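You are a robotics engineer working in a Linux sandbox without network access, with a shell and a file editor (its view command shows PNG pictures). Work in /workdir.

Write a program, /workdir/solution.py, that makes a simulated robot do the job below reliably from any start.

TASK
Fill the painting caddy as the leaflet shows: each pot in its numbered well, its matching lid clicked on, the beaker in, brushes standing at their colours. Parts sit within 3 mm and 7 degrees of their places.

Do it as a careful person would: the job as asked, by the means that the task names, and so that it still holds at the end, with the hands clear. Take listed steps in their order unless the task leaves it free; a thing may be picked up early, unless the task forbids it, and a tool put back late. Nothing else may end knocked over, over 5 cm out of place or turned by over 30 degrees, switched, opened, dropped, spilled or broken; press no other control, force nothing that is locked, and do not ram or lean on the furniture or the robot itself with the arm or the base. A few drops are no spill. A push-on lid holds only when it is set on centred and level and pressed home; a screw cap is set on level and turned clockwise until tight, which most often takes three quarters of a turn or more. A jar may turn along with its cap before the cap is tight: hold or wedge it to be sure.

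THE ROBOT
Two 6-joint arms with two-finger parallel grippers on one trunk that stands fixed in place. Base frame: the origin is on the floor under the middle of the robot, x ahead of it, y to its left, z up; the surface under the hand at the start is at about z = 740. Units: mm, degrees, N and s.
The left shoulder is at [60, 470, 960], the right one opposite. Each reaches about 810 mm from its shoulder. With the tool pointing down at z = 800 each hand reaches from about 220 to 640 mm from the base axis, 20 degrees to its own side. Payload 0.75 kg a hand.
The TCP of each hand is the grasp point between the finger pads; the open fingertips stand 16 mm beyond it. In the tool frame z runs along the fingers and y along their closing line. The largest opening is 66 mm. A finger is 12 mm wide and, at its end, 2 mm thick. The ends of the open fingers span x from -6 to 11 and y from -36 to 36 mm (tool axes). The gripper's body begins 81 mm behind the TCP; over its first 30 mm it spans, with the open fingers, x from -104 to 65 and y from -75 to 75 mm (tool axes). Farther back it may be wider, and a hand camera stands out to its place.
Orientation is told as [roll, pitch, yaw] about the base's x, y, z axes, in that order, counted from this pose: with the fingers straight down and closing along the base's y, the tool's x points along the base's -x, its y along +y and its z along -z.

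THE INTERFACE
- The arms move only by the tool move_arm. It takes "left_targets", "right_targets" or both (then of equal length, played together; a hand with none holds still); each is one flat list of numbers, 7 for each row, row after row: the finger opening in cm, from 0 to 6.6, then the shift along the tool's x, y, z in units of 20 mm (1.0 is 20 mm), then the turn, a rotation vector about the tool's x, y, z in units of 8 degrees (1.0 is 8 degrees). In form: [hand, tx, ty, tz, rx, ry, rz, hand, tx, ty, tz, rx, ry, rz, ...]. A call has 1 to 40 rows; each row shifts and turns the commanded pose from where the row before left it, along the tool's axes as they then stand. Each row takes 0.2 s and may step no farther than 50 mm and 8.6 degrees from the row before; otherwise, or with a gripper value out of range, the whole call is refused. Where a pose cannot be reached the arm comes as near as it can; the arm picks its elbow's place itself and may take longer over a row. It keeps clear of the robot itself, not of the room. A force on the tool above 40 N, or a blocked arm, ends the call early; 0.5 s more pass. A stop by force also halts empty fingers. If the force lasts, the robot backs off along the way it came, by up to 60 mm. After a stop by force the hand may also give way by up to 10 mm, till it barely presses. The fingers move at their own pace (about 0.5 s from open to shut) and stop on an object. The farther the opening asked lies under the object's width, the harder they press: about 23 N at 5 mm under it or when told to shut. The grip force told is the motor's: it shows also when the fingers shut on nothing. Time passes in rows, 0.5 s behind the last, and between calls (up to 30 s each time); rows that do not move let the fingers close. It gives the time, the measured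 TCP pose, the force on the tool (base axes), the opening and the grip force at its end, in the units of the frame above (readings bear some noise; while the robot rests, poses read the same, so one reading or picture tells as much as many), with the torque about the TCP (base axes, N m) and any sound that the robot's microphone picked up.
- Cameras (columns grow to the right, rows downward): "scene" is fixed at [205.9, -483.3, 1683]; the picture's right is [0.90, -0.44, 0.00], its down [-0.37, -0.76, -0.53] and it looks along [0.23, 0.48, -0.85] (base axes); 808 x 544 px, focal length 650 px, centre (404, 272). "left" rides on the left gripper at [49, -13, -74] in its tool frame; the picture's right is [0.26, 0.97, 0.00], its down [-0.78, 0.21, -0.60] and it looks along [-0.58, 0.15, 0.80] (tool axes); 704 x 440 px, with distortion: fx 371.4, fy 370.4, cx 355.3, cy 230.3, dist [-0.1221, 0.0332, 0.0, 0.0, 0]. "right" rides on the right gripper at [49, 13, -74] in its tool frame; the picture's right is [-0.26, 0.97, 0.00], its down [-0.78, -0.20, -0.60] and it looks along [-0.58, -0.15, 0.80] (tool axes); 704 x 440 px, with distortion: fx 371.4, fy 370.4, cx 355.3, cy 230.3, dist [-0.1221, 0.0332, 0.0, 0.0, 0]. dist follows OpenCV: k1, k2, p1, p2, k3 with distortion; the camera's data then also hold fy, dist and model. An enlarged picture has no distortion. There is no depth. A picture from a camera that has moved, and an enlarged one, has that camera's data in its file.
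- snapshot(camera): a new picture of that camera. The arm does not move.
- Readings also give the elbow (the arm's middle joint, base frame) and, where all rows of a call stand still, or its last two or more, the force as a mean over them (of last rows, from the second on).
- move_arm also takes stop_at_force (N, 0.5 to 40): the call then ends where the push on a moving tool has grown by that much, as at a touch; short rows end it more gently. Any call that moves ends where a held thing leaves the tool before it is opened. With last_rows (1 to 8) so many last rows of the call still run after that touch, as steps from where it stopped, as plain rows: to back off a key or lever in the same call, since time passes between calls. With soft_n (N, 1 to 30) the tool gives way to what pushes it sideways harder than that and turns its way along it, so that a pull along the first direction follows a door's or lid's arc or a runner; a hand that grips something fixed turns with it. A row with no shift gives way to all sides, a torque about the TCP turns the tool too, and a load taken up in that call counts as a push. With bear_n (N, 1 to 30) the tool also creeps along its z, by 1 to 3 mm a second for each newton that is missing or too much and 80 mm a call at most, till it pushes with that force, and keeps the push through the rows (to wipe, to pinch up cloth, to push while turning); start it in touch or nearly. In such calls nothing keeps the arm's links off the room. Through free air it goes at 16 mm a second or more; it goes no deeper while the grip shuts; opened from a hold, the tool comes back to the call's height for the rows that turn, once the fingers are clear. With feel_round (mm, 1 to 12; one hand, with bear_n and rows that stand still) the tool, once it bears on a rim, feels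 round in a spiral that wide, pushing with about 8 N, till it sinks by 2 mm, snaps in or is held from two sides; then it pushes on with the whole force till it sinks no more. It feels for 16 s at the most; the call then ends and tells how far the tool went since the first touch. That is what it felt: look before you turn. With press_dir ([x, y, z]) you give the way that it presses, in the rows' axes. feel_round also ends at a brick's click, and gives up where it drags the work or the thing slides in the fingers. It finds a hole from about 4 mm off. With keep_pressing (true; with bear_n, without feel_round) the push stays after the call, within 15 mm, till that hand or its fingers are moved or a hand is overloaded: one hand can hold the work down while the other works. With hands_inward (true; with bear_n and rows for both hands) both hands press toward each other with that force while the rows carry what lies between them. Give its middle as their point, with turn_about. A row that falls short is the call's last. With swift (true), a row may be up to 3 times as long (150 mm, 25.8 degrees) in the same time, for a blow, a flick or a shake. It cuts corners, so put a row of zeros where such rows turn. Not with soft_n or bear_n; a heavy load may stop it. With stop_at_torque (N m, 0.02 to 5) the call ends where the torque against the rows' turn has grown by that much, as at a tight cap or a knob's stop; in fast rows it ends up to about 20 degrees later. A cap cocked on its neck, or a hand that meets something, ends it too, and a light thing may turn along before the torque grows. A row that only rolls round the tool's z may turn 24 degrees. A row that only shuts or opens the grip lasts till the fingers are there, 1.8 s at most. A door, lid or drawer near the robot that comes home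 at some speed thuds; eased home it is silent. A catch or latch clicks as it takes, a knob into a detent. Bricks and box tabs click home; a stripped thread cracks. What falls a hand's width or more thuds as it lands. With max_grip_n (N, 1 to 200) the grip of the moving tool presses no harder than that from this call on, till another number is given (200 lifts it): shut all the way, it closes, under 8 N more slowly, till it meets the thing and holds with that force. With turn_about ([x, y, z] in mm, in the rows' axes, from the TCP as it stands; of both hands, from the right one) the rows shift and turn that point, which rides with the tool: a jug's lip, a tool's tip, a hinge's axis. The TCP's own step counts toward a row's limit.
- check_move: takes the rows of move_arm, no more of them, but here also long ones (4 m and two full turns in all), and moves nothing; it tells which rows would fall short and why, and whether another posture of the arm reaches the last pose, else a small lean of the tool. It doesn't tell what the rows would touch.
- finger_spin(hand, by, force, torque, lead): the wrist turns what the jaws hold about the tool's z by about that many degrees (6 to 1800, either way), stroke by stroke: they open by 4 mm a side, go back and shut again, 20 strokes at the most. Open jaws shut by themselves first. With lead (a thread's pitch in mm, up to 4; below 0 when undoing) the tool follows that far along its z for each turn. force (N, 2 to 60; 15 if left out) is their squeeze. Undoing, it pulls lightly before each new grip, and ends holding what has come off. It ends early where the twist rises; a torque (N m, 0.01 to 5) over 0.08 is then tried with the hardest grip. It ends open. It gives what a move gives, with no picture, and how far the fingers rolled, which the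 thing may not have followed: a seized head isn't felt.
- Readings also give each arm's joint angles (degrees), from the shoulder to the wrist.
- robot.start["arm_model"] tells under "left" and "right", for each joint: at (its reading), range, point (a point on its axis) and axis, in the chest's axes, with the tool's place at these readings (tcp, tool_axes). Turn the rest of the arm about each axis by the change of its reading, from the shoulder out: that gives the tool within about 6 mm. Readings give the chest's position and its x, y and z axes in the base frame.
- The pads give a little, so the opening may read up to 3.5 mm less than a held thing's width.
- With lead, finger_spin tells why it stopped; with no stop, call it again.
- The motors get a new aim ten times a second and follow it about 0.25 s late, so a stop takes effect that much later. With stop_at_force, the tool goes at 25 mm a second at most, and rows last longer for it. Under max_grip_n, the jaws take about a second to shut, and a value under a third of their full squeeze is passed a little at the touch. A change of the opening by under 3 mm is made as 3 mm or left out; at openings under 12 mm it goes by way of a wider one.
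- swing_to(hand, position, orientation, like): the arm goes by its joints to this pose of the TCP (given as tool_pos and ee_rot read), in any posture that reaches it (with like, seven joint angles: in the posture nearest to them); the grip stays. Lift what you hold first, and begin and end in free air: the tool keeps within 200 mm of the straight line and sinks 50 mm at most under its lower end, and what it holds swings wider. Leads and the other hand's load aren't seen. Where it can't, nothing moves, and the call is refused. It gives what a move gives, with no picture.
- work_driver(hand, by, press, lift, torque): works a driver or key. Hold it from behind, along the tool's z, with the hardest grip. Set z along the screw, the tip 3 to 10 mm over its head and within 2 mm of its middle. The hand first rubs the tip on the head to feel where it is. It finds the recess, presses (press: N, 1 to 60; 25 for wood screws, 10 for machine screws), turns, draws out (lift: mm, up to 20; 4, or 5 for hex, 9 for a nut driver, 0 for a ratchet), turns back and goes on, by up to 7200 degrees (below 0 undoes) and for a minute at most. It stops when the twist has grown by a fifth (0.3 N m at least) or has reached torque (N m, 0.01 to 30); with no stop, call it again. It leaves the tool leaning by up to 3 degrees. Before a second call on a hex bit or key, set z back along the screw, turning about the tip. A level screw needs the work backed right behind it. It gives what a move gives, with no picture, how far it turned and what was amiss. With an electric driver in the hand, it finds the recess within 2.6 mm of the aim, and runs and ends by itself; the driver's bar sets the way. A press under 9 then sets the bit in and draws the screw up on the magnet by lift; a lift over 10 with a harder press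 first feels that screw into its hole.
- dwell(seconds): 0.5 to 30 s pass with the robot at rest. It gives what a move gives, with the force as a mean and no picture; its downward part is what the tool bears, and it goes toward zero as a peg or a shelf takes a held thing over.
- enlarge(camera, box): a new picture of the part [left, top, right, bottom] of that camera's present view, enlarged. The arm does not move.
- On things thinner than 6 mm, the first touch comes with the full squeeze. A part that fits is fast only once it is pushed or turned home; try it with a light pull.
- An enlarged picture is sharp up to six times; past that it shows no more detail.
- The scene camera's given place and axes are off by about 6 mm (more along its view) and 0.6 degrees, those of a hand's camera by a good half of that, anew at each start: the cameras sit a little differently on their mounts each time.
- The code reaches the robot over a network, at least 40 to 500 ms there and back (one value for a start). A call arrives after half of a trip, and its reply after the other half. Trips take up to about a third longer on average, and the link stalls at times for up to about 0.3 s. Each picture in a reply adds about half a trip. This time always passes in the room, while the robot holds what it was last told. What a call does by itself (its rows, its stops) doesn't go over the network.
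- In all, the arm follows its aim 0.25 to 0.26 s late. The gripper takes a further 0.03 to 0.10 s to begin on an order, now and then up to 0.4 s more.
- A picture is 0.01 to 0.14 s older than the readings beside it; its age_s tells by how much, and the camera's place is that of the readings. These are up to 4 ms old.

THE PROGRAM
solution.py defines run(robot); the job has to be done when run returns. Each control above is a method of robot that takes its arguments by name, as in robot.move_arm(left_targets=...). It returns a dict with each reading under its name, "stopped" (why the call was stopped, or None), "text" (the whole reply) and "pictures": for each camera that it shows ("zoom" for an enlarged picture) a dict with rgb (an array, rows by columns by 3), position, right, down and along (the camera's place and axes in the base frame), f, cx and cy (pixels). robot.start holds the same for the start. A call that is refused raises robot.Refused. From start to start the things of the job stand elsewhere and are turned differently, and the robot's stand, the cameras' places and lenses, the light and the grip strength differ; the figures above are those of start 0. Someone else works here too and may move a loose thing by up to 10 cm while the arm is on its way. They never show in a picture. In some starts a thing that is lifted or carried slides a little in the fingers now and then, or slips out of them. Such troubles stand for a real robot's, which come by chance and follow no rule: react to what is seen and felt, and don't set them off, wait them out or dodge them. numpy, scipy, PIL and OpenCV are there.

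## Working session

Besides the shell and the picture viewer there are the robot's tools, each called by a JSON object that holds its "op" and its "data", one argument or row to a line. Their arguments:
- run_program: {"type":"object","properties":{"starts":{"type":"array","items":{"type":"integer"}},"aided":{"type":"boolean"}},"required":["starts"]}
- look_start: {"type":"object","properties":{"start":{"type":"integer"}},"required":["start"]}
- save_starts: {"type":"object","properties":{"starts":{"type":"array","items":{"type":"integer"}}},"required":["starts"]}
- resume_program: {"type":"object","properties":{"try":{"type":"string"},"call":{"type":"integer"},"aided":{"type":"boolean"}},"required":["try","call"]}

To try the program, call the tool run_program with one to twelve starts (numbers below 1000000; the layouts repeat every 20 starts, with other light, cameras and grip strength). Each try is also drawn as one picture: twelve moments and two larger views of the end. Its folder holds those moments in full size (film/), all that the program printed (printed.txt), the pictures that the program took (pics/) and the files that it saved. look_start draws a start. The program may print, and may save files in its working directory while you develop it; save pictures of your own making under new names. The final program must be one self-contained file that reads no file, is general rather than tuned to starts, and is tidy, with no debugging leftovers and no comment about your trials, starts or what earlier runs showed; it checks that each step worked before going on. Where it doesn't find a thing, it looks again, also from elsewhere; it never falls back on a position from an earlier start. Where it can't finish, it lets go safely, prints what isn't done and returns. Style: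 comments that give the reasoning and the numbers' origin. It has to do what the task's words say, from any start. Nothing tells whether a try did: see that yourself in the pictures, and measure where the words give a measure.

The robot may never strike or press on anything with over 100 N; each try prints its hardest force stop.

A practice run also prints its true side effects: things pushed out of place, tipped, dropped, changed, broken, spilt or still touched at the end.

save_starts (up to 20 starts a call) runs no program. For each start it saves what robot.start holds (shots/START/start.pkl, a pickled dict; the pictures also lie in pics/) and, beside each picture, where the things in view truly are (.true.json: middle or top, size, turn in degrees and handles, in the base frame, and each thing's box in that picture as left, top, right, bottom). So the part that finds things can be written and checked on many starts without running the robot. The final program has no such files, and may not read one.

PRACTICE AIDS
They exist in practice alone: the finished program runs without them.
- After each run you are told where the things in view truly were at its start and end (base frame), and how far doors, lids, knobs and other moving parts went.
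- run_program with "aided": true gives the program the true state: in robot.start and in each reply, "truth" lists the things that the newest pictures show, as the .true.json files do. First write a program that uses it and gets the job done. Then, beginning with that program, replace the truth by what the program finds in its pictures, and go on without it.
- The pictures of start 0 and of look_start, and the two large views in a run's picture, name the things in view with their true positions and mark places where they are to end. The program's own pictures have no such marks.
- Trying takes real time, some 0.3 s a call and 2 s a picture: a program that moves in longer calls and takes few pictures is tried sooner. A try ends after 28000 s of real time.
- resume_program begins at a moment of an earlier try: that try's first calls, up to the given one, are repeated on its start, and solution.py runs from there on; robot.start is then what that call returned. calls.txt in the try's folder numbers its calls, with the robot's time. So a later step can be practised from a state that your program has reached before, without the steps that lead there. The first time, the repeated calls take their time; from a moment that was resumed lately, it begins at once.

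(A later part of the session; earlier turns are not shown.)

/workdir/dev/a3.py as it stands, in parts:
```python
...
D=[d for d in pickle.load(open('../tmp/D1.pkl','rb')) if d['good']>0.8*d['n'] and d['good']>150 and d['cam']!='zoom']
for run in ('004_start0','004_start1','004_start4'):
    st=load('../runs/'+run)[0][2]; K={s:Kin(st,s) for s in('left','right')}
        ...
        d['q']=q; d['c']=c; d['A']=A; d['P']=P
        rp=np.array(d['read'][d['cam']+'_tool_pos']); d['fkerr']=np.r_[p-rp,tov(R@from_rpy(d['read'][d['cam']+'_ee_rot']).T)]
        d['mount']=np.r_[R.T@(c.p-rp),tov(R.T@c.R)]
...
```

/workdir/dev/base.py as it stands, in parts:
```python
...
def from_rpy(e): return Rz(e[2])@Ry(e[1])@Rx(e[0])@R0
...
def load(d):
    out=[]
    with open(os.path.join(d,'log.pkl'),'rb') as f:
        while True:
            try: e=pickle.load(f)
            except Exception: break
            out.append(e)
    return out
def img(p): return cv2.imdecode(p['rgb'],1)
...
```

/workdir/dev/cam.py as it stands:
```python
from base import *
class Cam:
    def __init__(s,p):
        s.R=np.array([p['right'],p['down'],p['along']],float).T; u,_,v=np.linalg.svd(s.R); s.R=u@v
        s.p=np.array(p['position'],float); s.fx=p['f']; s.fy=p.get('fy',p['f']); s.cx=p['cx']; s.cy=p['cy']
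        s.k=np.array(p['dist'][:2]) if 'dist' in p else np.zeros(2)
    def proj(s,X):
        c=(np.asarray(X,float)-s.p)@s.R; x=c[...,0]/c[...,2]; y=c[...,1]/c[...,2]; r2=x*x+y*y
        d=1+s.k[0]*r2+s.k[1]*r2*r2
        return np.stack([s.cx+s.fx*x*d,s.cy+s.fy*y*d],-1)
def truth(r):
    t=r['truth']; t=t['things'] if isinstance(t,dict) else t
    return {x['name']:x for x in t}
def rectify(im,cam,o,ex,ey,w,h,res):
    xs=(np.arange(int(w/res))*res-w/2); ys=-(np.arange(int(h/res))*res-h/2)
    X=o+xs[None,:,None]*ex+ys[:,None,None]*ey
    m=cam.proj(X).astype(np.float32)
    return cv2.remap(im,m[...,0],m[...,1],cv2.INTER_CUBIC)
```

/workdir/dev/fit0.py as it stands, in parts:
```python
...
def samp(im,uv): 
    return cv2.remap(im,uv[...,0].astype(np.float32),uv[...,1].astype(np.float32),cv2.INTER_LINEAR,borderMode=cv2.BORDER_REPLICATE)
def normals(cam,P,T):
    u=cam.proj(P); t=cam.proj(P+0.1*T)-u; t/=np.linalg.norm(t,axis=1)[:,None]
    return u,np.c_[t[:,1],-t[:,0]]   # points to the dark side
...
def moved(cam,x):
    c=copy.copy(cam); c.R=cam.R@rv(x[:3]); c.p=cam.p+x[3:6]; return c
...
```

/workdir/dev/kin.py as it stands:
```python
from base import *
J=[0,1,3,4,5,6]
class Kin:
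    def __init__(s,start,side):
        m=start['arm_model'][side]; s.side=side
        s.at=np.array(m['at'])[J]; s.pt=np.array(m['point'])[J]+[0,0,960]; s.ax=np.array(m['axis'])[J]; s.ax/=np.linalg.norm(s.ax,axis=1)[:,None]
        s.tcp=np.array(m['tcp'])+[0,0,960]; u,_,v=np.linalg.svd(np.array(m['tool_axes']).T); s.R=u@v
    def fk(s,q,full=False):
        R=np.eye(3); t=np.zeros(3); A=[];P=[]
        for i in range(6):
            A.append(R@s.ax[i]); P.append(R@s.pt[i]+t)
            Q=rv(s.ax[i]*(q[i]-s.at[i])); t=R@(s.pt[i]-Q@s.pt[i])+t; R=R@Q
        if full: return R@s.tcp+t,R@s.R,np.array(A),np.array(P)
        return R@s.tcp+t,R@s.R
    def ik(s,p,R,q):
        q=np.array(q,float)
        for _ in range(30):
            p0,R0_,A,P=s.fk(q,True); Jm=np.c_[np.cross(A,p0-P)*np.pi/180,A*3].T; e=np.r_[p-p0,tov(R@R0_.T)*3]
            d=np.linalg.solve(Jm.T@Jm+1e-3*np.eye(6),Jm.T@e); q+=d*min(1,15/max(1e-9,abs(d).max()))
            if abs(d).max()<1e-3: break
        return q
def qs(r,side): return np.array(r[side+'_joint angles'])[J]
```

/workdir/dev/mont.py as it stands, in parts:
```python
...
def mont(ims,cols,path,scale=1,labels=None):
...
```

{"op": "run_program", "data": {
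  "starts": [2,3]
}}

```text
start 2: the program ran to its end; ended at 246 s after 180 calls; force stops 0; side effects: none; picture: runs/005_start2/film.png
truly, at the start (base frame, mm): painting caddy middle [563.0, 107.0, 764.0], turned -107.0 degrees; yellow paint pot middle [565.0, 381.0, 758.0], turned -93.0 degrees; orange paint pot middle [371.0, 372.0, 758.0], turned -109.0 degrees; red paint pot middle [641.0, 438.0, 758.0], turned -64.0 degrees; pink paint pot middle [372.0, 303.0, 758.0], turned -161.0 degrees; purple paint pot middle [500.0, 570.0, 758.0], turned -91.0 degrees; blue paint pot middle [484.0, 448.0, 758.0], turned -48.0 degrees; green paint pot middle [464.0, 387.0, 758.0], turned -90.0 degrees; black paint pot middle [524.0, 325.0, 758.0], turned -87.0 degrees; rinse beaker middle [735.0, 268.0, 775.0], turned -92.0 degrees; teal class brush middle [489.0, -322.0, 756.0], turned -101.0 degrees; white class brush middle [481.0, -365.0, 756.0], turned -101.0 degrees; orange class brush middle [498.0, -277.0, 756.0], turned -101.0 degrees; yellow pot lid middle [526.0, -185.0, 745.0], turned -71.0 degrees; orange pot lid middle [679.0, -106.0, 745.0], turned -79.0 degrees; red pot lid middle [403.0, 18.0, 745.0], turned -89.0 degrees
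truly, at the end (base frame, mm): painting caddy middle [563.0, 107.0, 764.0], turned -107.0 degrees; yellow paint pot middle [565.0, 381.0, 758.0], turned -93.0 degrees; orange paint pot middle [371.0, 372.0, 758.0], turned -109.0 degrees; red paint pot middle [641.0, 438.0, 758.0], turned -64.0 degrees; pink paint pot middle [372.0, 303.0, 758.0], turned -161.0 degrees; purple paint pot middle [500.0, 570.0, 758.0], turned -91.0 degrees; blue paint pot middle [484.0, 448.0, 758.0], turned -48.0 degrees; green paint pot middle [464.0, 387.0, 758.0], turned -90.0 degrees; black paint pot middle [524.0, 325.0, 758.0], turned -87.0 degrees; rinse beaker middle [735.0, 268.0, 775.0], turned -92.0 degrees; teal class brush middle [489.0, -322.0, 756.0], turned -101.0 degrees; white class brush middle [481.0, -365.0, 756.0], turned -101.0 degrees; orange class brush middle [498.0, -277.0, 756.0], turned -101.0 degrees; yellow pot lid middle [526.0, -185.0, 745.0], turned -71.0 degrees; orange pot lid middle [679.0, -106.0, 745.0], turned -79.0 degrees; red pot lid middle [403.0, 18.0, 745.0], turned -89.0 degrees

start 3: the program ran to its end; ended at 206 s after 180 calls; force stops 0; side effects: none; picture: runs/005_start3/film.png
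truly, at the start (base frame, mm): painting caddy middle [615.0, 108.0, 764.0], turned -85.0 degrees; yellow paint pot middle [407.0, 297.0, 758.0], turned -109.0 degrees; orange paint pot middle [400.0, 462.0, 758.0], turned -108.0 degrees; red paint pot middle [630.0, 518.0, 758.0], turned -79.0 degrees; pink paint pot middle [340.0, 280.0, 758.0], turned -156.0 degrees; purple paint pot middle [487.0, 511.0, 758.0], turned -103.0 degrees; blue paint pot middle [570.0, 439.0, 758.0], turned -41.0 degrees; green paint pot middle [431.0, 367.0, 758.0], turned -127.0 degrees; black paint pot middle [566.0, 359.0, 758.0], turned -80.0 degrees; rinse beaker middle [649.0, 346.0, 775.0], turned -94.0 degrees; teal class brush middle [508.0, -324.0, 756.0], turned -67.0 degrees; white class brush middle [525.0, -365.0, 756.0], turned -67.0 degrees; orange class brush middle [491.0, -283.0, 756.0], turned -67.0 degrees; yellow pot lid middle [517.0, -203.0, 745.0], turned -96.0 degrees; orange pot lid middle [663.0, -106.0, 745.0], turned -98.0 degrees; red pot lid middle [420.0, -87.0, 745.0], turned -100.0 degrees
truly, at the end (base frame, mm): painting caddy middle [615.0, 108.0, 764.0], turned -85.0 degrees; yellow paint pot middle [407.0, 297.0, 758.0], turned -109.0 degrees; orange paint pot middle [400.0, 462.0, 758.0], turned -108.0 degrees; red paint pot middle [630.0, 518.0, 758.0], turned -79.0 degrees; pink paint pot middle [340.0, 280.0, 758.0], turned -156.0 degrees; purple paint pot middle [487.0, 511.0, 758.0], turned -103.0 degrees; blue paint pot middle [570.0, 439.0, 758.0], turned -41.0 degrees; green paint pot middle [431.0, 367.0, 758.0], turned -127.0 degrees; black paint pot middle [566.0, 359.0, 758.0], turned -80.0 degrees; rinse beaker middle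 [649.0, 346.0, 775.0], turned -94.0 degrees; teal class brush middle [508.0, -324.0, 756.0], turned -67.0 degrees; white class brush middle [525.0, -365.0, 756.0], turned -67.0 degrees; orange class brush middle [491.0, -283.0, 756.0], turned -67.0 degrees; yellow pot lid middle [517.0, -203.0, 745.0], turned -96.0 degrees; orange pot lid middle [663.0, -106.0, 745.0], turned -98.0 degrees; red pot lid middle [420.0, -87.0, 745.0], turned -100.0 degrees
```

```bash
cd /workdir/dev; cat > a4.py <<'EOF'
from kin import *; from mont import *
np.set_printoptions(precision=2,suppress=True,linewidth=200)
for run,side in (('005_start2','left'),('005_start3','right')):
    L=load('../runs/'+run); K=Kin(L[0][2],side); rows=[]
    for i,(n,k,r) in enumerate(L):
        if n=='note':
            r=L[i-1][2]; q=qs(r,side); rows.append((k['q'][side],q,r[side+'_wrist_force'],[l for l in r['text'].split('\n') if 'reach' in l]))
    print(run,side)
    rows=rows[6:]; n=len(rows)//5
    for b in range(5):
        blk=rows[b*n:(b+1)*n]; e=np.array([x[1]-x[0] for x in blk])
        print('q',blk[0][0],'up',e[5:8].mean(0),'down',e[16:20].mean(0),'sag',(e[5:8].mean(0)+e[16:20].mean(0))/2,'band',(e[5:8].mean(0)-e[16:20].mean(0))/2, [x[3] for x in blk if x[3]][:1])
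        if b==2:
            for i,x in enumerate(blk): print('   ',x[0]-blk[0][0],x[1]-x[0],x[2])
L=load('../runs/005_start2')
ims=[img(p) for n,k,r in L[1:] for c,p in r['pictures'].items()]
mont([ims[i] for i in (0,4,8,1,5,9)],3,'../tmp/a.png',0.75)
EOF
python3 a4.py
```

```text
005_start2 left
q [ -9.99  11.15 107.33   0.    61.57  -0.03] up [-0.27  1.52  0.01 -0.17  0.23 -0.13] down [ 0.22  0.18  1.05  0.22 -0.22  0.08] sag [-0.03  0.85  0.53  0.03  0.01 -0.02] band [-0.25  0.67 -0.52 -0.2   0.22 -0.11] []
q [-9.99 29.75 78.53  0.   61.76 -0.03] up [-0.31  1.99 -0.03 -0.24  0.37 -0.27] down [ 0.32  0.35  1.12  0.05 -0.13  0.36] sag [ 0.01  1.17  0.54 -0.09  0.12  0.05] band [-0.31  0.82 -0.57 -0.14  0.25 -0.31] []
q [-10.    42.1   65.25  -0.    32.69  -0.03] up [-0.24  2.3   0.09 -0.27  0.44 -0.17] down [0.32 0.5  1.15 0.05 0.06 0.03] sag [ 0.04  1.4   0.62 -0.11  0.25 -0.07] band [-0.28  0.9  -0.53 -0.16  0.19 -0.1 ] []
    [0. 0. 0. 0. 0. 0.] [ 0.3   0.6   1.05  0.1   0.11 -0.07] [-12.1, -2.3, 0.1]
    [0. 0. 0. 0. 0. 0.] [ 0.3   0.6   1.05  0.1   0.11 -0.07] [-12.3, -3.3, 1.3]
    [ 0.4 -0.4  0.4  0.4 -0.4  0.4] [-0.1   1.    0.55 -0.3   0.51  0.03] [-4.9, -0.6, 0.3]
    [ 0.8 -0.8  0.8  0.8 -0.8  0.8] [-0.3   1.4   0.25 -0.2   0.51 -0.07] [7.9, 2.3, -0.3]
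    [ 1.2 -1.2  1.2  1.2 -1.2  1.2] [-0.3   1.8   0.15 -0.3   0.51  0.03] [10.3, 2.4, -1.7]
    [ 1.6 -1.6  1.6  1.6 -1.6  1.6] [-0.3   2.2   0.25  0.1   0.31 -0.47] [6.6, 1.8, -2.8]
    [ 2. -2.  2.  2. -2.  2.] [-0.2   2.3   0.05 -0.3   0.51 -0.17] [13.0, 2.3, -3.1]
    [ 2.4 -2.4  2.4  2.4 -2.4  2.4] [-0.2   2.4  -0.05 -0.6   0.51  0.13] [15.0, 2.8, -3.0]
    [ 2. -2.  2.  2. -2.  2.] [ 0.2   2.    0.35  0.1   0.01 -0.27] [11.2, 1.9, -2.9]
    [ 1.6 -1.6  1.6  1.6 -1.6  1.6] [ 0.2   1.6   0.75  0.5  -0.09 -0.47] [0.9, -0.4, -1.2]
    [ 1.2 -1.2  1.2  1.2 -1.2  1.2] [ 0.4   1.1   0.65 -0.4   0.61  0.13] [-7.7, -1.8, -0.7]
    [ 0.8 -0.8  0.8  0.8 -0.8  0.8] [ 0.3   0.8   1.05  0.1   0.31 -0.07] [-10.8, -2.3, -0.2]
    [ 0.4 -0.4  0.4  0.4 -0.4  0.4] [ 0.4   0.5   1.05 -0.3   0.21  0.23] [-10.5, -1.7, 1.4]
    [0. 0. 0. 0. 0. 0.] [ 0.2   0.6   0.85  0.1   0.51 -0.27] [-12.7, -1.8, 1.3]
    [-0.4  0.4 -0.4 -0.4  0.4 -0.4] [ 0.2   0.5   1.05  0.7   0.31 -0.67] [-12.5, -3.0, 1.3]
    [-0.8  0.8 -0.8 -0.8  0.8 -0.8] [ 0.3   0.6   1.05  0.3   0.31 -0.27] [-13.8, -3.7, -0.6]
    [-1.2  1.2 -1.2 -1.2  1.2 -1.2] [ 0.2   0.5   1.25  0.5   0.01 -0.47] [-11.8, -2.4, 1.6]
    [-1.6  1.6 -1.6 -1.6  1.6 -1.6] [ 0.4   0.6   1.05 -0.3   0.21 -0.07] [-13.3, -3.0, 0.0]
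    [-2.  2. -2. -2.  2. -2.] [0.3  0.5  1.05 0.1  0.01 0.33] [-12.0, -4.0, 1.6]
    [-2.4  2.4 -2.4 -2.4  2.4 -2.4] [ 0.4   0.4   1.25 -0.1   0.01  0.33] [-12.3, -3.2, 1.0]
    [-1.2  1.2 -1.2 -1.2  1.2 -1.2] [-0.3   1.6   0.25 -0.1   0.21 -0.27] [10.4, 2.3, 0.0]
    [-0.8  0.8 -0.8 -0.8  0.8 -0.8] [-0.3   2.   -0.05 -0.1   0.51 -0.07] [8.8, 2.4, -2.4]
    [-0.4  0.4 -0.4 -0.4  0.4 -0.4] [-0.2   2.4  -0.15 -0.2   0.81 -0.37] [15.3, 3.9, -2.1]
    [0. 0. 0. 0. 0. 0.] [-0.2   2.4   0.05  0.1   0.41 -0.27] [14.1, 4.1, -2.6]
    [-0.82  1.56 -2.84 -0.32 -0.77 -0.14] [ 0.32  0.73  0.89  0.12  0.38 -0.23] [-12.5, -3.4, -0.1]
    [ 2.17  1.39  0.61 -1.27  1.7  -1.49] [-0.17  0.9  -0.16  0.18  0.21 -0.28] [2.7, 1.4, 2.4]
    [-2.8  -1.88  1.05  0.42 -2.05  2.71] [ 0.39  2.48  0.4  -0.02  0.36 -0.28] [7.7, 0.2, -3.8]
    [-2.72 -1.95 -1.85  0.22 -0.29  2.74] [ 0.32  2.35  0.7  -0.22  0.4  -0.01] [-0.1, 0.2, -4.2]
    [-2.29 -0.84 -2.44  0.6  -1.44 -1.41] [-0.11  1.23  0.69 -0.2   0.65  0.35] [-8.0, -1.1, -0.6]
    [-0.42  1.11 -2.06 -0.69 -2.88 -2.51] [ 0.12  0.78  0.31 -0.71  0.39  0.54] [-4.1, 0.4, 2.7]
    [ 1.96 -2.63 -2.44  2.78  1.52 -0.97] [-0.26  2.42  0.69  0.22  0.29 -0.3 ] [1.8, -0.2, -4.0]
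    [ 2.56  0.73 -2.3  -2.32 -0.2  -2.45] [-0.27  0.76  0.45 -0.08  0.61  0.48] [-8.6, -0.3, 1.8]
q [ -9.99  34.8  107.55   0.02 -42.31  -0.04] up [-0.37  1.84  0.11 -0.25  0.37 -0.12] down [ 0.29  0.48  0.82 -0.07  0.23  0.22] sag [-0.04  1.16  0.47 -0.16  0.3   0.05] band [-0.33  0.68 -0.35 -0.09  0.07 -0.17] []
q [ -9.99  11.37 117.75  -0.01  20.92  -0.02] up [-0.37  1.46  0.22 -0.29  0.15  0.09] down [ 0.22  0.33  1.02  0.36 -0.12 -0.28] sag [-0.08  0.9   0.62  0.03  0.01 -0.09] band [-0.3   0.57 -0.4  -0.32  0.13  0.18] []
005_start3 right
q [ -9.99  11.14 107.35  -0.    61.56  -0.04] up [-0.24  1.52  0.02 -0.13  0.11 -0.23] down [ 0.24  0.28  1.03  0.15 -0.31  0.34] sag [ 0.    0.9   0.52  0.01 -0.1   0.05] band [-0.24  0.62 -0.5  -0.14  0.21 -0.28] []
q [-9.99 29.75 78.55 -0.   61.75 -0.04] up [-0.21  2.05 -0.08 -0.33  0.28 -0.23] down [0.12 0.48 0.88 0.2  0.05 0.16] sag [-0.04  1.26  0.4  -0.07  0.17 -0.03] band [-0.16  0.79 -0.48 -0.27  0.12 -0.2 ] []
q [-9.99 42.11 65.25 -0.01 32.68 -0.03] up [-0.37  2.39 -0.19  0.11  0.62 -0.6 ] down [0.22 0.84 0.47 0.18 0.57 0.21] sag [-0.08  1.61  0.14  0.15  0.59 -0.2 ] band [-0.3   0.78 -0.33 -0.04  0.02 -0.4 ] []
    [0. 0. 0. 0. 0. 0.] [-0.01  0.59  0.75  0.31  0.62 -0.37] [-10.4, 3.3, 0.6]
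    [0. 0. 0. 0. 0. 0.] [-0.01  0.59  0.65  0.31  0.62 -0.37] [-10.7, 3.3, 1.5]
    [ 0.4 -0.4  0.4  0.4 -0.4  0.4] [-0.41  1.09  0.15  0.41  0.62 -0.77] [1.6, -1.0, 1.0]
    [ 0.8 -0.8  0.8  0.8 -0.8  0.8] [-0.41  1.49 -0.25  0.11  0.72 -0.77] [5.6, -2.2, 1.0]
    [ 1.2 -1.2  1.2  1.2 -1.2  1.2] [-0.51  1.89 -0.15  0.41  0.52 -0.97] [10.9, -2.3, -0.8]
    [ 1.6 -1.6  1.6  1.6 -1.6  1.6] [-0.51  2.19 -0.05  0.41  0.42 -0.97] [12.4, -2.4, -1.9]
    [ 2. -2.  2.  2. -2.  2.] [-0.41  2.59 -0.25  0.31  0.72 -0.97] [9.7, -2.1, -4.0]
    [ 2.4 -2.4  2.4  2.4 -2.4  2.4] [-0.21  2.39 -0.25 -0.39  0.72  0.13] [14.9, -1.5, -2.8]
    [ 2. -2.  2.  2. -2.  2.] [ 0.09  1.99  0.25 -0.09  0.12  0.43] [7.6, -0.5, -1.5]
    [ 1.6 -1.6  1.6  1.6 -1.6  1.6] [ 0.29  1.59  0.65 -0.19  0.32  0.53] [-5.6, 1.4, -2.0]
    [ 1.2 -1.2  1.2  1.2 -1.2  1.2] [0.09 1.19 0.65 0.31 0.52 0.03] [-9.4, 2.3, -0.5]
    [ 0.8 -0.8  0.8  0.8 -0.8  0.8] [ 0.09  0.79  0.75  0.51  0.32 -0.07] [-12.1, 2.8, 0.7]
    [ 0.4 -0.4  0.4  0.4 -0.4  0.4] [0.19 0.99 0.25 0.01 0.82 0.13] [-11.7, 3.3, 0.0]
    [0. 0. 0. 0. 0. 0.] [0.19 0.89 0.25 0.31 0.92 0.03] [-12.9, 2.9, 0.6]
    [-0.4  0.4 -0.4 -0.4  0.4 -0.4] [0.19 0.69 0.65 0.31 0.22 0.13] [-8.0, 2.6, 1.5]
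    [-0.8  0.8 -0.8 -0.8  0.8 -0.8] [0.19 0.79 0.45 0.11 0.62 0.13] [-6.3, 1.1, 1.1]
    [-1.2  1.2 -1.2 -1.2  1.2 -1.2] [0.09 0.79 0.45 0.41 0.52 0.03] [-12.6, 3.9, 0.6]
    [-1.6  1.6 -1.6 -1.6  1.6 -1.6] [0.19 0.89 0.45 0.01 0.62 0.23] [-12.6, 2.6, 0.6]
    [-2.  2. -2. -2.  2. -2.] [0.19 0.89 0.45 0.31 0.52 0.13] [-12.9, 3.0, 0.5]
    [-2.4  2.4 -2.4 -2.4  2.4 -2.4] [0.39 0.79 0.55 0.01 0.62 0.43] [-12.8, 3.8, 1.7]
    [-1.2  1.2 -1.2 -1.2  1.2 -1.2] [-0.21  1.99  0.05 -0.29  0.52 -0.27] [12.2, -2.9, -2.0]
    [-0.8  0.8 -0.8 -0.8  0.8 -0.8] [-0.41  2.39  0.05  0.01  0.62 -0.57] [14.5, -3.6, -3.3]
    [-0.4  0.4 -0.4 -0.4  0.4 -0.4] [-0.31  2.49 -0.25 -0.19  0.72 -0.37] [14.7, -3.6, -3.5]
    [0. 0. 0. 0. 0. 0.] [-0.21  2.59 -0.35 -0.29  0.72 -0.27] [15.2, -2.5, -3.2]
    [-2.23 -1.66  0.37 -0.67  1.75  0.63] [ 0.33  2.35 -0.02 -0.12  0.47 -0.2 ] [11.9, -1.8, -3.2]
    [-2.55  2.78  0.24  1.64  0.18  0.67] [ 0.24  0.41  0.31 -0.54  0.44  0.16] [2.7, 0.5, 2.4]
    [-2.07  0.06 -2.14  1.3  -1.34 -2.2 ] [-0.13  2.53  0.58  0.1   0.66  0.03] [2.2, -0.2, -3.8]
    [ 2.72  1.78  1.03  2.07  2.63 -2.86] [-0.13  1.01 -0.88 -0.26  0.89  0.4 ] [0.9, 0.2, 2.9]
    [-1.27 -2.41  1.45  0.9   0.64 -2.8 ] [ 0.16  2.4   0.   -0.2   0.68  0.03] [6.7, -1.4, -4.0]
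    [-1.7  -0.51 -0.22  2.31 -1.1  -2.87] [ 0.2   0.8   0.47 -0.3   0.92  0.  ] [-11.7, 3.3, 0.6]
    [-2.21 -0.68 -0.96  2.25 -0.49 -2.51] [ 0.3   0.97  0.31 -0.34  0.81 -0.06] [-11.5, 2.7, 0.5]
    [ 0.79  0.7  -2.81  1.84  1.72  2.49] [ 0.    0.89  0.26 -0.14  0.8  -0.46] [-12.8, 1.9, 0.2]
q [ -9.99  34.8  107.57   0.01 -42.32  -0.05] up [-0.31  1.9  -0.07  0.09  0.49 -0.52] down [0.19 0.53 0.66 0.16 0.37 0.08] sag [-0.06  1.21  0.29  0.12  0.43 -0.22] band [-0.25  0.69 -0.36 -0.04  0.06 -0.3 ] []
q [ -9.99  11.37 117.77  -0.01  20.91  -0.02] up [-0.31  1.6  -0.41 -0.35  0.86  0.12] down [ 0.14  0.31  0.83  0.24  0.27 -0.  ] sag [-0.08  0.96  0.21 -0.06  0.57  0.06] band [-0.22  0.65 -0.62 -0.3   0.3   0.06] []
```

View /workdir/tmp/a.png

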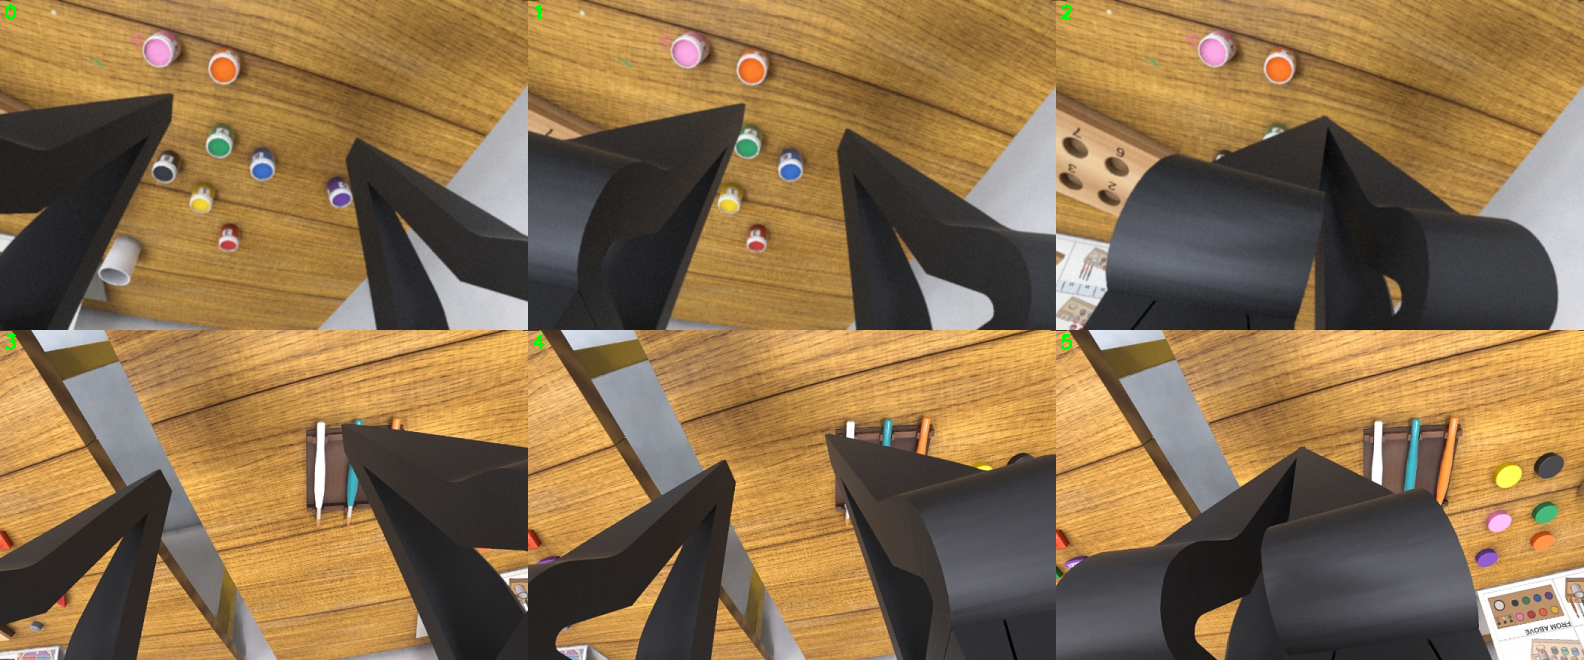

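```bash
cd /workdir/dev; python3 -c "
from cam import *; from mont import *
L=load('../runs/005_start3')
P=[p for n,k,r in L[1:] for c,p in r['pictures'].items()]
g=lambda im:(255*(im/255.)**0.6).astype(np.uint8)
mont([g(img(P[i])[100:300,200:520]) for i in (0,6,1,7)],2,'../tmp/a.png',2.4)
print([r['left_grip_width'] for n,k,r in L[:30] if n=='move_arm'])
"
```

```text
[66.0, 50.2, 36.0, 20.1, 0.0, 66.0, 66.0, 66.0]
```

View /workdir/tmp/a.png

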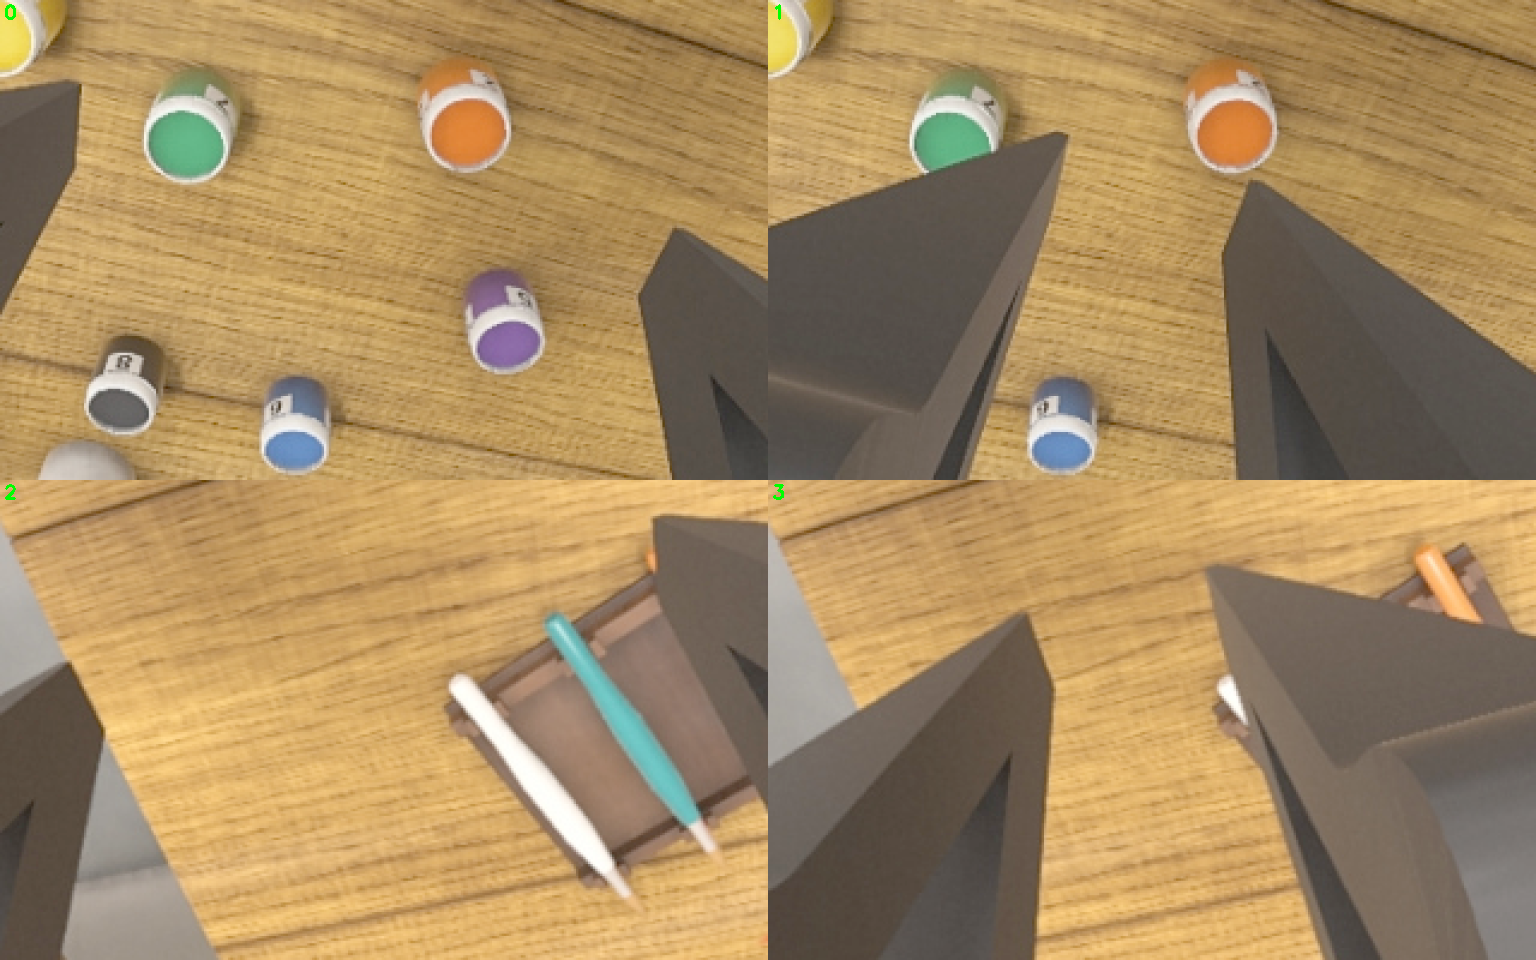

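```bash
cd /workdir/dev; cat > a5.py <<'EOF'
from fit0 import *; from kin import *; from mont import *
np.set_printoptions(precision=2,suppress=True,linewidth=200)
F0=dict(xa=8.,xb=-2.5,zt=16.,t0=1.5,sa=.2,sb=.2,k=.5)
def fmodel(F,w):
    P=[];T=[]
    for sg in(1,-1):
        def line(a,b,n,s):
            a=np.array(a);b=np.array(b); t=np.linspace(.15,.9,n)[:,None]; P.append((a+t*(b-a))*[1,sg,1]); T.append(np.tile((b-a)*[1,sg,1]*s*sg/np.linalg.norm(b-a),(n,1)))
        h=w/2; L=22
        line([F['xa'],h+F['t0'],F['zt']],[F['xa']+F['sa']*L,h+F['t0']+F['k']*L,F['zt']-L],12,-1)
        line([F['xa'],h,F['zt']],[F['xb'],h,F['zt']],6,1)
        line([F['xb'],h,F['zt']],[F['xb']-F['sb']*40,h,F['zt']-40],12,1)
    return np.vstack(P),np.vstack(T)
E=[]
def add(key,p,r,side):
    c=Cam(p); R=from_rpy(r[side+'_ee_rot']); c.p=R.T@(c.p-r[side+'_tool_pos']); c.R=R.T@c.R
    E.append(dict(key=(key,side),c=c,w=r[side+'_grip_width'],Y=cv2.GaussianBlur((img(p) if p['rgb'].ndim==1 else p['rgb'][...,::-1]).astype(np.float32).max(2),(0,0),1)))
for run in ('005_start2','005_start3','004_start0','004_start1','004_start4'):
    for n,k,r in load('../runs/'+run):
        if 'left_tool_pos' in r: last=r
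        for s in('left','right'):
            if s in r['pictures'] and last[s+'_grip_width']>15 and sum(e['key']==(run,s) for e in E)<6: add(run,r['pictures'][s],last,s)
for i in range(5,20):
    r=pickle.load(open(f'../shots/{i}/start.pkl','rb'))
    for s in('left','right'): add(i,r['pictures'][s],r,s)
for s in('left','right'):
    cs=[e['c'] for e in E if e['key'][1]==s]; p=np.mean([c.p for c in cs],0); R=Rot.from_matrix([c.R for c in cs]).mean().as_matrix(); print(s,p,np.std([c.p for c in cs],0),R.T.round(4).tolist())
    for c in cs: c.p=p; c.R=R
keys=list(dict.fromkeys(e['key'] for e in E)); X={k:np.zeros(6) for k in keys}; F=dict(F0); fk=list(F)
def mv(c,x): return moved(c,np.r_[x[:3],c.R@x[3:]])
for rng in (40,30,20,10,5,3,3):
    for e in E:
        c=mv(e['c'],X[e['key']]); P,T=fmodel(F,e['w']); u,n=normals(c,P,T); s=np.arange(-rng,rng+.1,.5)
        Y=samp(e['Y'],u[:,None]+s[None,:,None]*n[:,None]); d=-np.gradient(Y,axis=1); k=d[:,1:-1].argmax(1)+1; i=np.arange(len(k)); a,b,cc=d[i,k-1],d[i,k],d[i,k+1]
        e['ok']=(b>4)&(b>=a)&(b>=cc); e['uo']=u+(s[k]+.25*(a-cc)/np.minimum(a-2*b+cc,-1e-6))[:,None]*n; e['n']=n
    def res(x):
        Fx=dict(zip(fk,x[:7])); o=[]; xs=x[7:].reshape(-1,6)
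        for e in E: o.append((((mv(e['c'],xs[keys.index(e['key'])]).proj(fmodel(Fx,e['w'])[0])-e['uo'])*e['n']).sum(1))[e['ok']]*.5)
        r=np.concatenate(o); sc=rng/10; r=np.sign(r)*sc*np.sqrt(np.log1p((r/sc)**2))
        return np.r_[r,(xs/[.25,.25,.25,2.5,2.5,3.5]).ravel()*.3]
    r=least_squares(res,np.r_[[F[k] for k in fk],np.concatenate([X[k] for k in keys])],max_nfev=4); F=dict(zip(fk,r.x[:7])); X=dict(zip(keys,r.x[7:].reshape(-1,6)))
    print(rng,{k:round(float(v),2) for k,v in F.items()},np.median(abs(r.fun)))
for k in keys[:10]: print(k,X[k])
print(np.std(list(X.values()),0))
ims=[]
for e in E[1:60:7]:
    im=cv2.cvtColor(e['Y'].astype(np.uint8),8)
    for u in mv(e['c'],X[e['key']]).proj(fmodel(F,e['w'])[0]): cv2.circle(im,tuple(u.round().astype(int)),1,(0,0,255),-1)
    ims.append(im[80:340,100:600])
mont(ims,3,'../tmp/a.png',1)
EOF
time python3 a5.py
```

```text
left [ 48.67 -12.84 -73.98] [0.61 0.52 0.53] [[0.2562, 0.9666, -0.0004], [-0.7756, 0.2054, -0.5969], [-0.5769, 0.1532, 0.8023]]
right [ 48.73  12.87 -73.49] [0.49 0.42 0.17] [[-0.2557, 0.9668, -0.0001], [-0.7758, -0.2052, -0.5966], [-0.5768, -0.1525, 0.8025]]
40 {'xa': 8.84, 'xb': -1.97, 'zt': 16.57, 't0': 0.85, 'sa': 0.24, 'sb': 0.15, 'k': 0.27} 0.2585343228696588
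30 {'xa': 8.61, 'xb': -1.95, 'zt': 16.6, 't0': 0.83, 'sa': 0.23, 'sb': 0.16, 'k': 0.32} 0.1690656509612987
20 {'xa': 8.58, 'xb': -1.73, 'zt': 16.47, 't0': 1.01, 'sa': 0.24, 'sb': 0.16, 'k': 0.3} 0.137999505759045
10 {'xa': 8.65, 'xb': -1.56, 'zt': 16.36, 't0': 0.94, 'sa': 0.24, 'sb': 0.17, 'k': 0.3} 0.11953812610535344
5 {'xa': 8.77, 'xb': -1.46, 'zt': 16.26, 't0': 0.76, 'sa': 0.24, 'sb': 0.17, 'k': 0.29} 0.11369444715961521
3 {'xa': 9.04, 'xb': -1.32, 'zt': 16.11, 't0': 0.29, 'sa': 0.25, 'sb': 0.17, 'k': 0.28} 0.1104743525026351
3 {'xa': 9.16, 'xb': -1.27, 'zt': 16.09, 't0': -0.0, 'sa': 0.25, 'sb': 0.17, 'k': 0.28} 0.10743194006123352
('005_start2', 'left') [ 0.61 -1.06 -0.13  3.3   0.7   1.72]
('005_start2', 'right') [0.52 1.29 0.71 2.47 0.85 0.95]
('005_start3', 'left') [ 0.49 -1.28 -0.57  2.6  -2.34  2.99]
('005_start3', 'right') [ 0.27  1.42  0.5  -2.07  2.95  1.01]
('004_start0', 'left') [ 0.8  -1.75 -0.8   1.46 -1.23 -1.91]
('004_start0', 'right') [0.64 1.85 0.29 1.12 0.   4.69]
('004_start1', 'left') [ 0.14 -1.18 -0.27  4.25  0.09  7.86]
('004_start1', 'right') [ 0.5   1.6   0.25 -3.31 -1.15  2.06]
('004_start4', 'left') [ 0.51 -1.58 -0.25  2.44  0.99  2.47]
('004_start4', 'right') [ 1.01  0.77  0.41 -5.61 -1.18  2.29]
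[0.24 0.89 0.5  2.41 1.81 3.84]
real	1m45.809s
user	1m51.507s
sys	0m0.426s
```

```bash
cd /workdir/dev; python3 - <<'EOF'
s=open('a5.py').read()
s=s.replace("F0=dict(xa=8.,xb=-2.5,zt=16.,t0=1.5,sa=.2,sb=.2,k=.5)","F0=dict(xa=8.7,xb=-1.5,zt=16.,t0=1.2,sa=.23,sb=.17,k=.3,dw=0.,toe=0.)")
s=s.replace("h=w/2; L=22","h=w/2+F['dw']; L=22").replace("[F['xb']-F['sb']*40,h,F['zt']-40]","[F['xb']-F['sb']*40,h+F['toe']*40,F['zt']-40]")
a=s.index("    def res(x):"); b=s.index("for k in keys[:10]")
s=s[:a]+'''    for it in range(3):
        n=len(fk); A=np.zeros((n+6*len(keys),)*2); g=np.zeros(len(A)); tot=[]
        for e in E:
            f=lambda F,x:(((mv(e['c'],x).proj(fmodel(F,e['w'])[0])-e['uo'])*e['n']).sum(1))[e['ok']]
            x=X[e['key']]; r=f(F,x); w=.7/np.sqrt(1+(r/(rng/6))**2); tot+=list(abs(r))
            Jm=np.array([(f({**F,k:F[k]+1e-3},x)-r)/1e-3 for k in fk]+[(f(F,x+np.eye(6)[i]*1e-3)-r)/1e-3 for i in range(6)]).T*w[:,None]
            ix=np.r_[np.arange(n),n+6*keys.index(e['key'])+np.arange(6)]; A[np.ix_(ix,ix)]+=Jm.T@Jm; g[ix]+=Jm.T@(r*w)
        pr=np.r_[np.zeros(n),np.tile(1/np.array([.25,.25,.25,2.5,2.5,3.5])**2,len(keys))]; x=np.r_[[F[k] for k in fk],np.concatenate([X[k] for k in keys])]
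        x=x-np.linalg.solve(A+np.diag(pr+1e-2),g+pr*x); F=dict(zip(fk,x[:n])); X=dict(zip(keys,x[n:].reshape(-1,6)))
    print(rng,{k:round(float(v),3) for k,v in F.items()},np.median(tot))
'''+s[b:]
open('a5.py','w').write(s)
EOF
time python3 a5.py
```

```text
left [ 48.67 -12.84 -73.98] [0.61 0.52 0.53] [[0.2562, 0.9666, -0.0004], [-0.7756, 0.2054, -0.5969], [-0.5769, 0.1532, 0.8023]]
right [ 48.73  12.87 -73.49] [0.49 0.42 0.17] [[-0.2557, 0.9668, -0.0001], [-0.7758, -0.2052, -0.5966], [-0.5768, -0.1525, 0.8025]]
40 {'xa': 8.774, 'xb': -1.561, 'zt': 15.669, 't0': 1.988, 'sa': 0.2, 'sb': 0.307, 'k': 0.426, 'dw': -0.055, 'toe': 0.077} 0.4022325591301835
30 {'xa': 8.69, 'xb': -1.382, 'zt': 15.647, 't0': 2.252, 'sa': 0.204, 'sb': 0.34, 'k': 0.422, 'dw': -0.022, 'toe': 0.094} 0.22771332671418648
20 {'xa': 8.738, 'xb': -1.176, 'zt': 15.464, 't0': 2.283, 'sa': 0.207, 'sb': 0.348, 'k': 0.414, 'dw': -0.048, 'toe': 0.096} 0.1679008077458396
10 {'xa': 8.741, 'xb': -1.068, 'zt': 15.401, 't0': 2.301, 'sa': 0.207, 'sb': 0.351, 'k': 0.415, 'dw': -0.049, 'toe': 0.096} 0.13625990014831715
5 {'xa': 8.781, 'xb': -1.054, 'zt': 15.376, 't0': 2.209, 'sa': 0.205, 'sb': 0.352, 'k': 0.419, 'dw': -0.052, 'toe': 0.096} 0.1257503720544453
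3 {'xa': 8.784, 'xb': -1.043, 'zt': 15.369, 't0': 2.194, 'sa': 0.205, 'sb': 0.352, 'k': 0.421, 'dw': -0.054, 'toe': 0.096} 0.12549203046296786
3 {'xa': 8.795, 'xb': -1.043, 'zt': 15.364, 't0': 2.175, 'sa': 0.203, 'sb': 0.352, 'k': 0.425, 'dw': -0.055, 'toe': 0.096} 0.1279868483965761
('005_start2', 'left') [ 0.14  0.05  0.32  1.11 -0.06  1.15]
('005_start2', 'right') [ 0.03 -0.   -0.04  5.1  -0.12  0.66]
('005_start3', 'left') [-0.05  0.06 -0.08  0.05 -3.34  2.36]
('005_start3', 'right') [-0.1   0.08 -0.03  0.6   2.4   0.43]
('004_start0', 'left') [ 0.02  0.   -0.29 -2.08 -2.68 -2.41]
('004_start0', 'right') [ 0.15 -0.13 -0.37  4.96 -0.86  4.62]
('004_start1', 'left') [-0.07  0.09  0.14  1.86 -0.1   7.31]
('004_start1', 'right') [-0.1   0.07 -0.19 -0.32 -2.16  1.5 ]
('004_start4', 'left') [-0.09  0.03  0.21 -0.74  0.06  1.96]
('004_start4', 'right') [ 0.21 -0.23  0.14 -3.65 -2.44  1.57]
[0.07 0.06 0.19 1.92 2.06 3.84]
real	0m6.431s
user	0m6.441s
sys	0m0.108s
```

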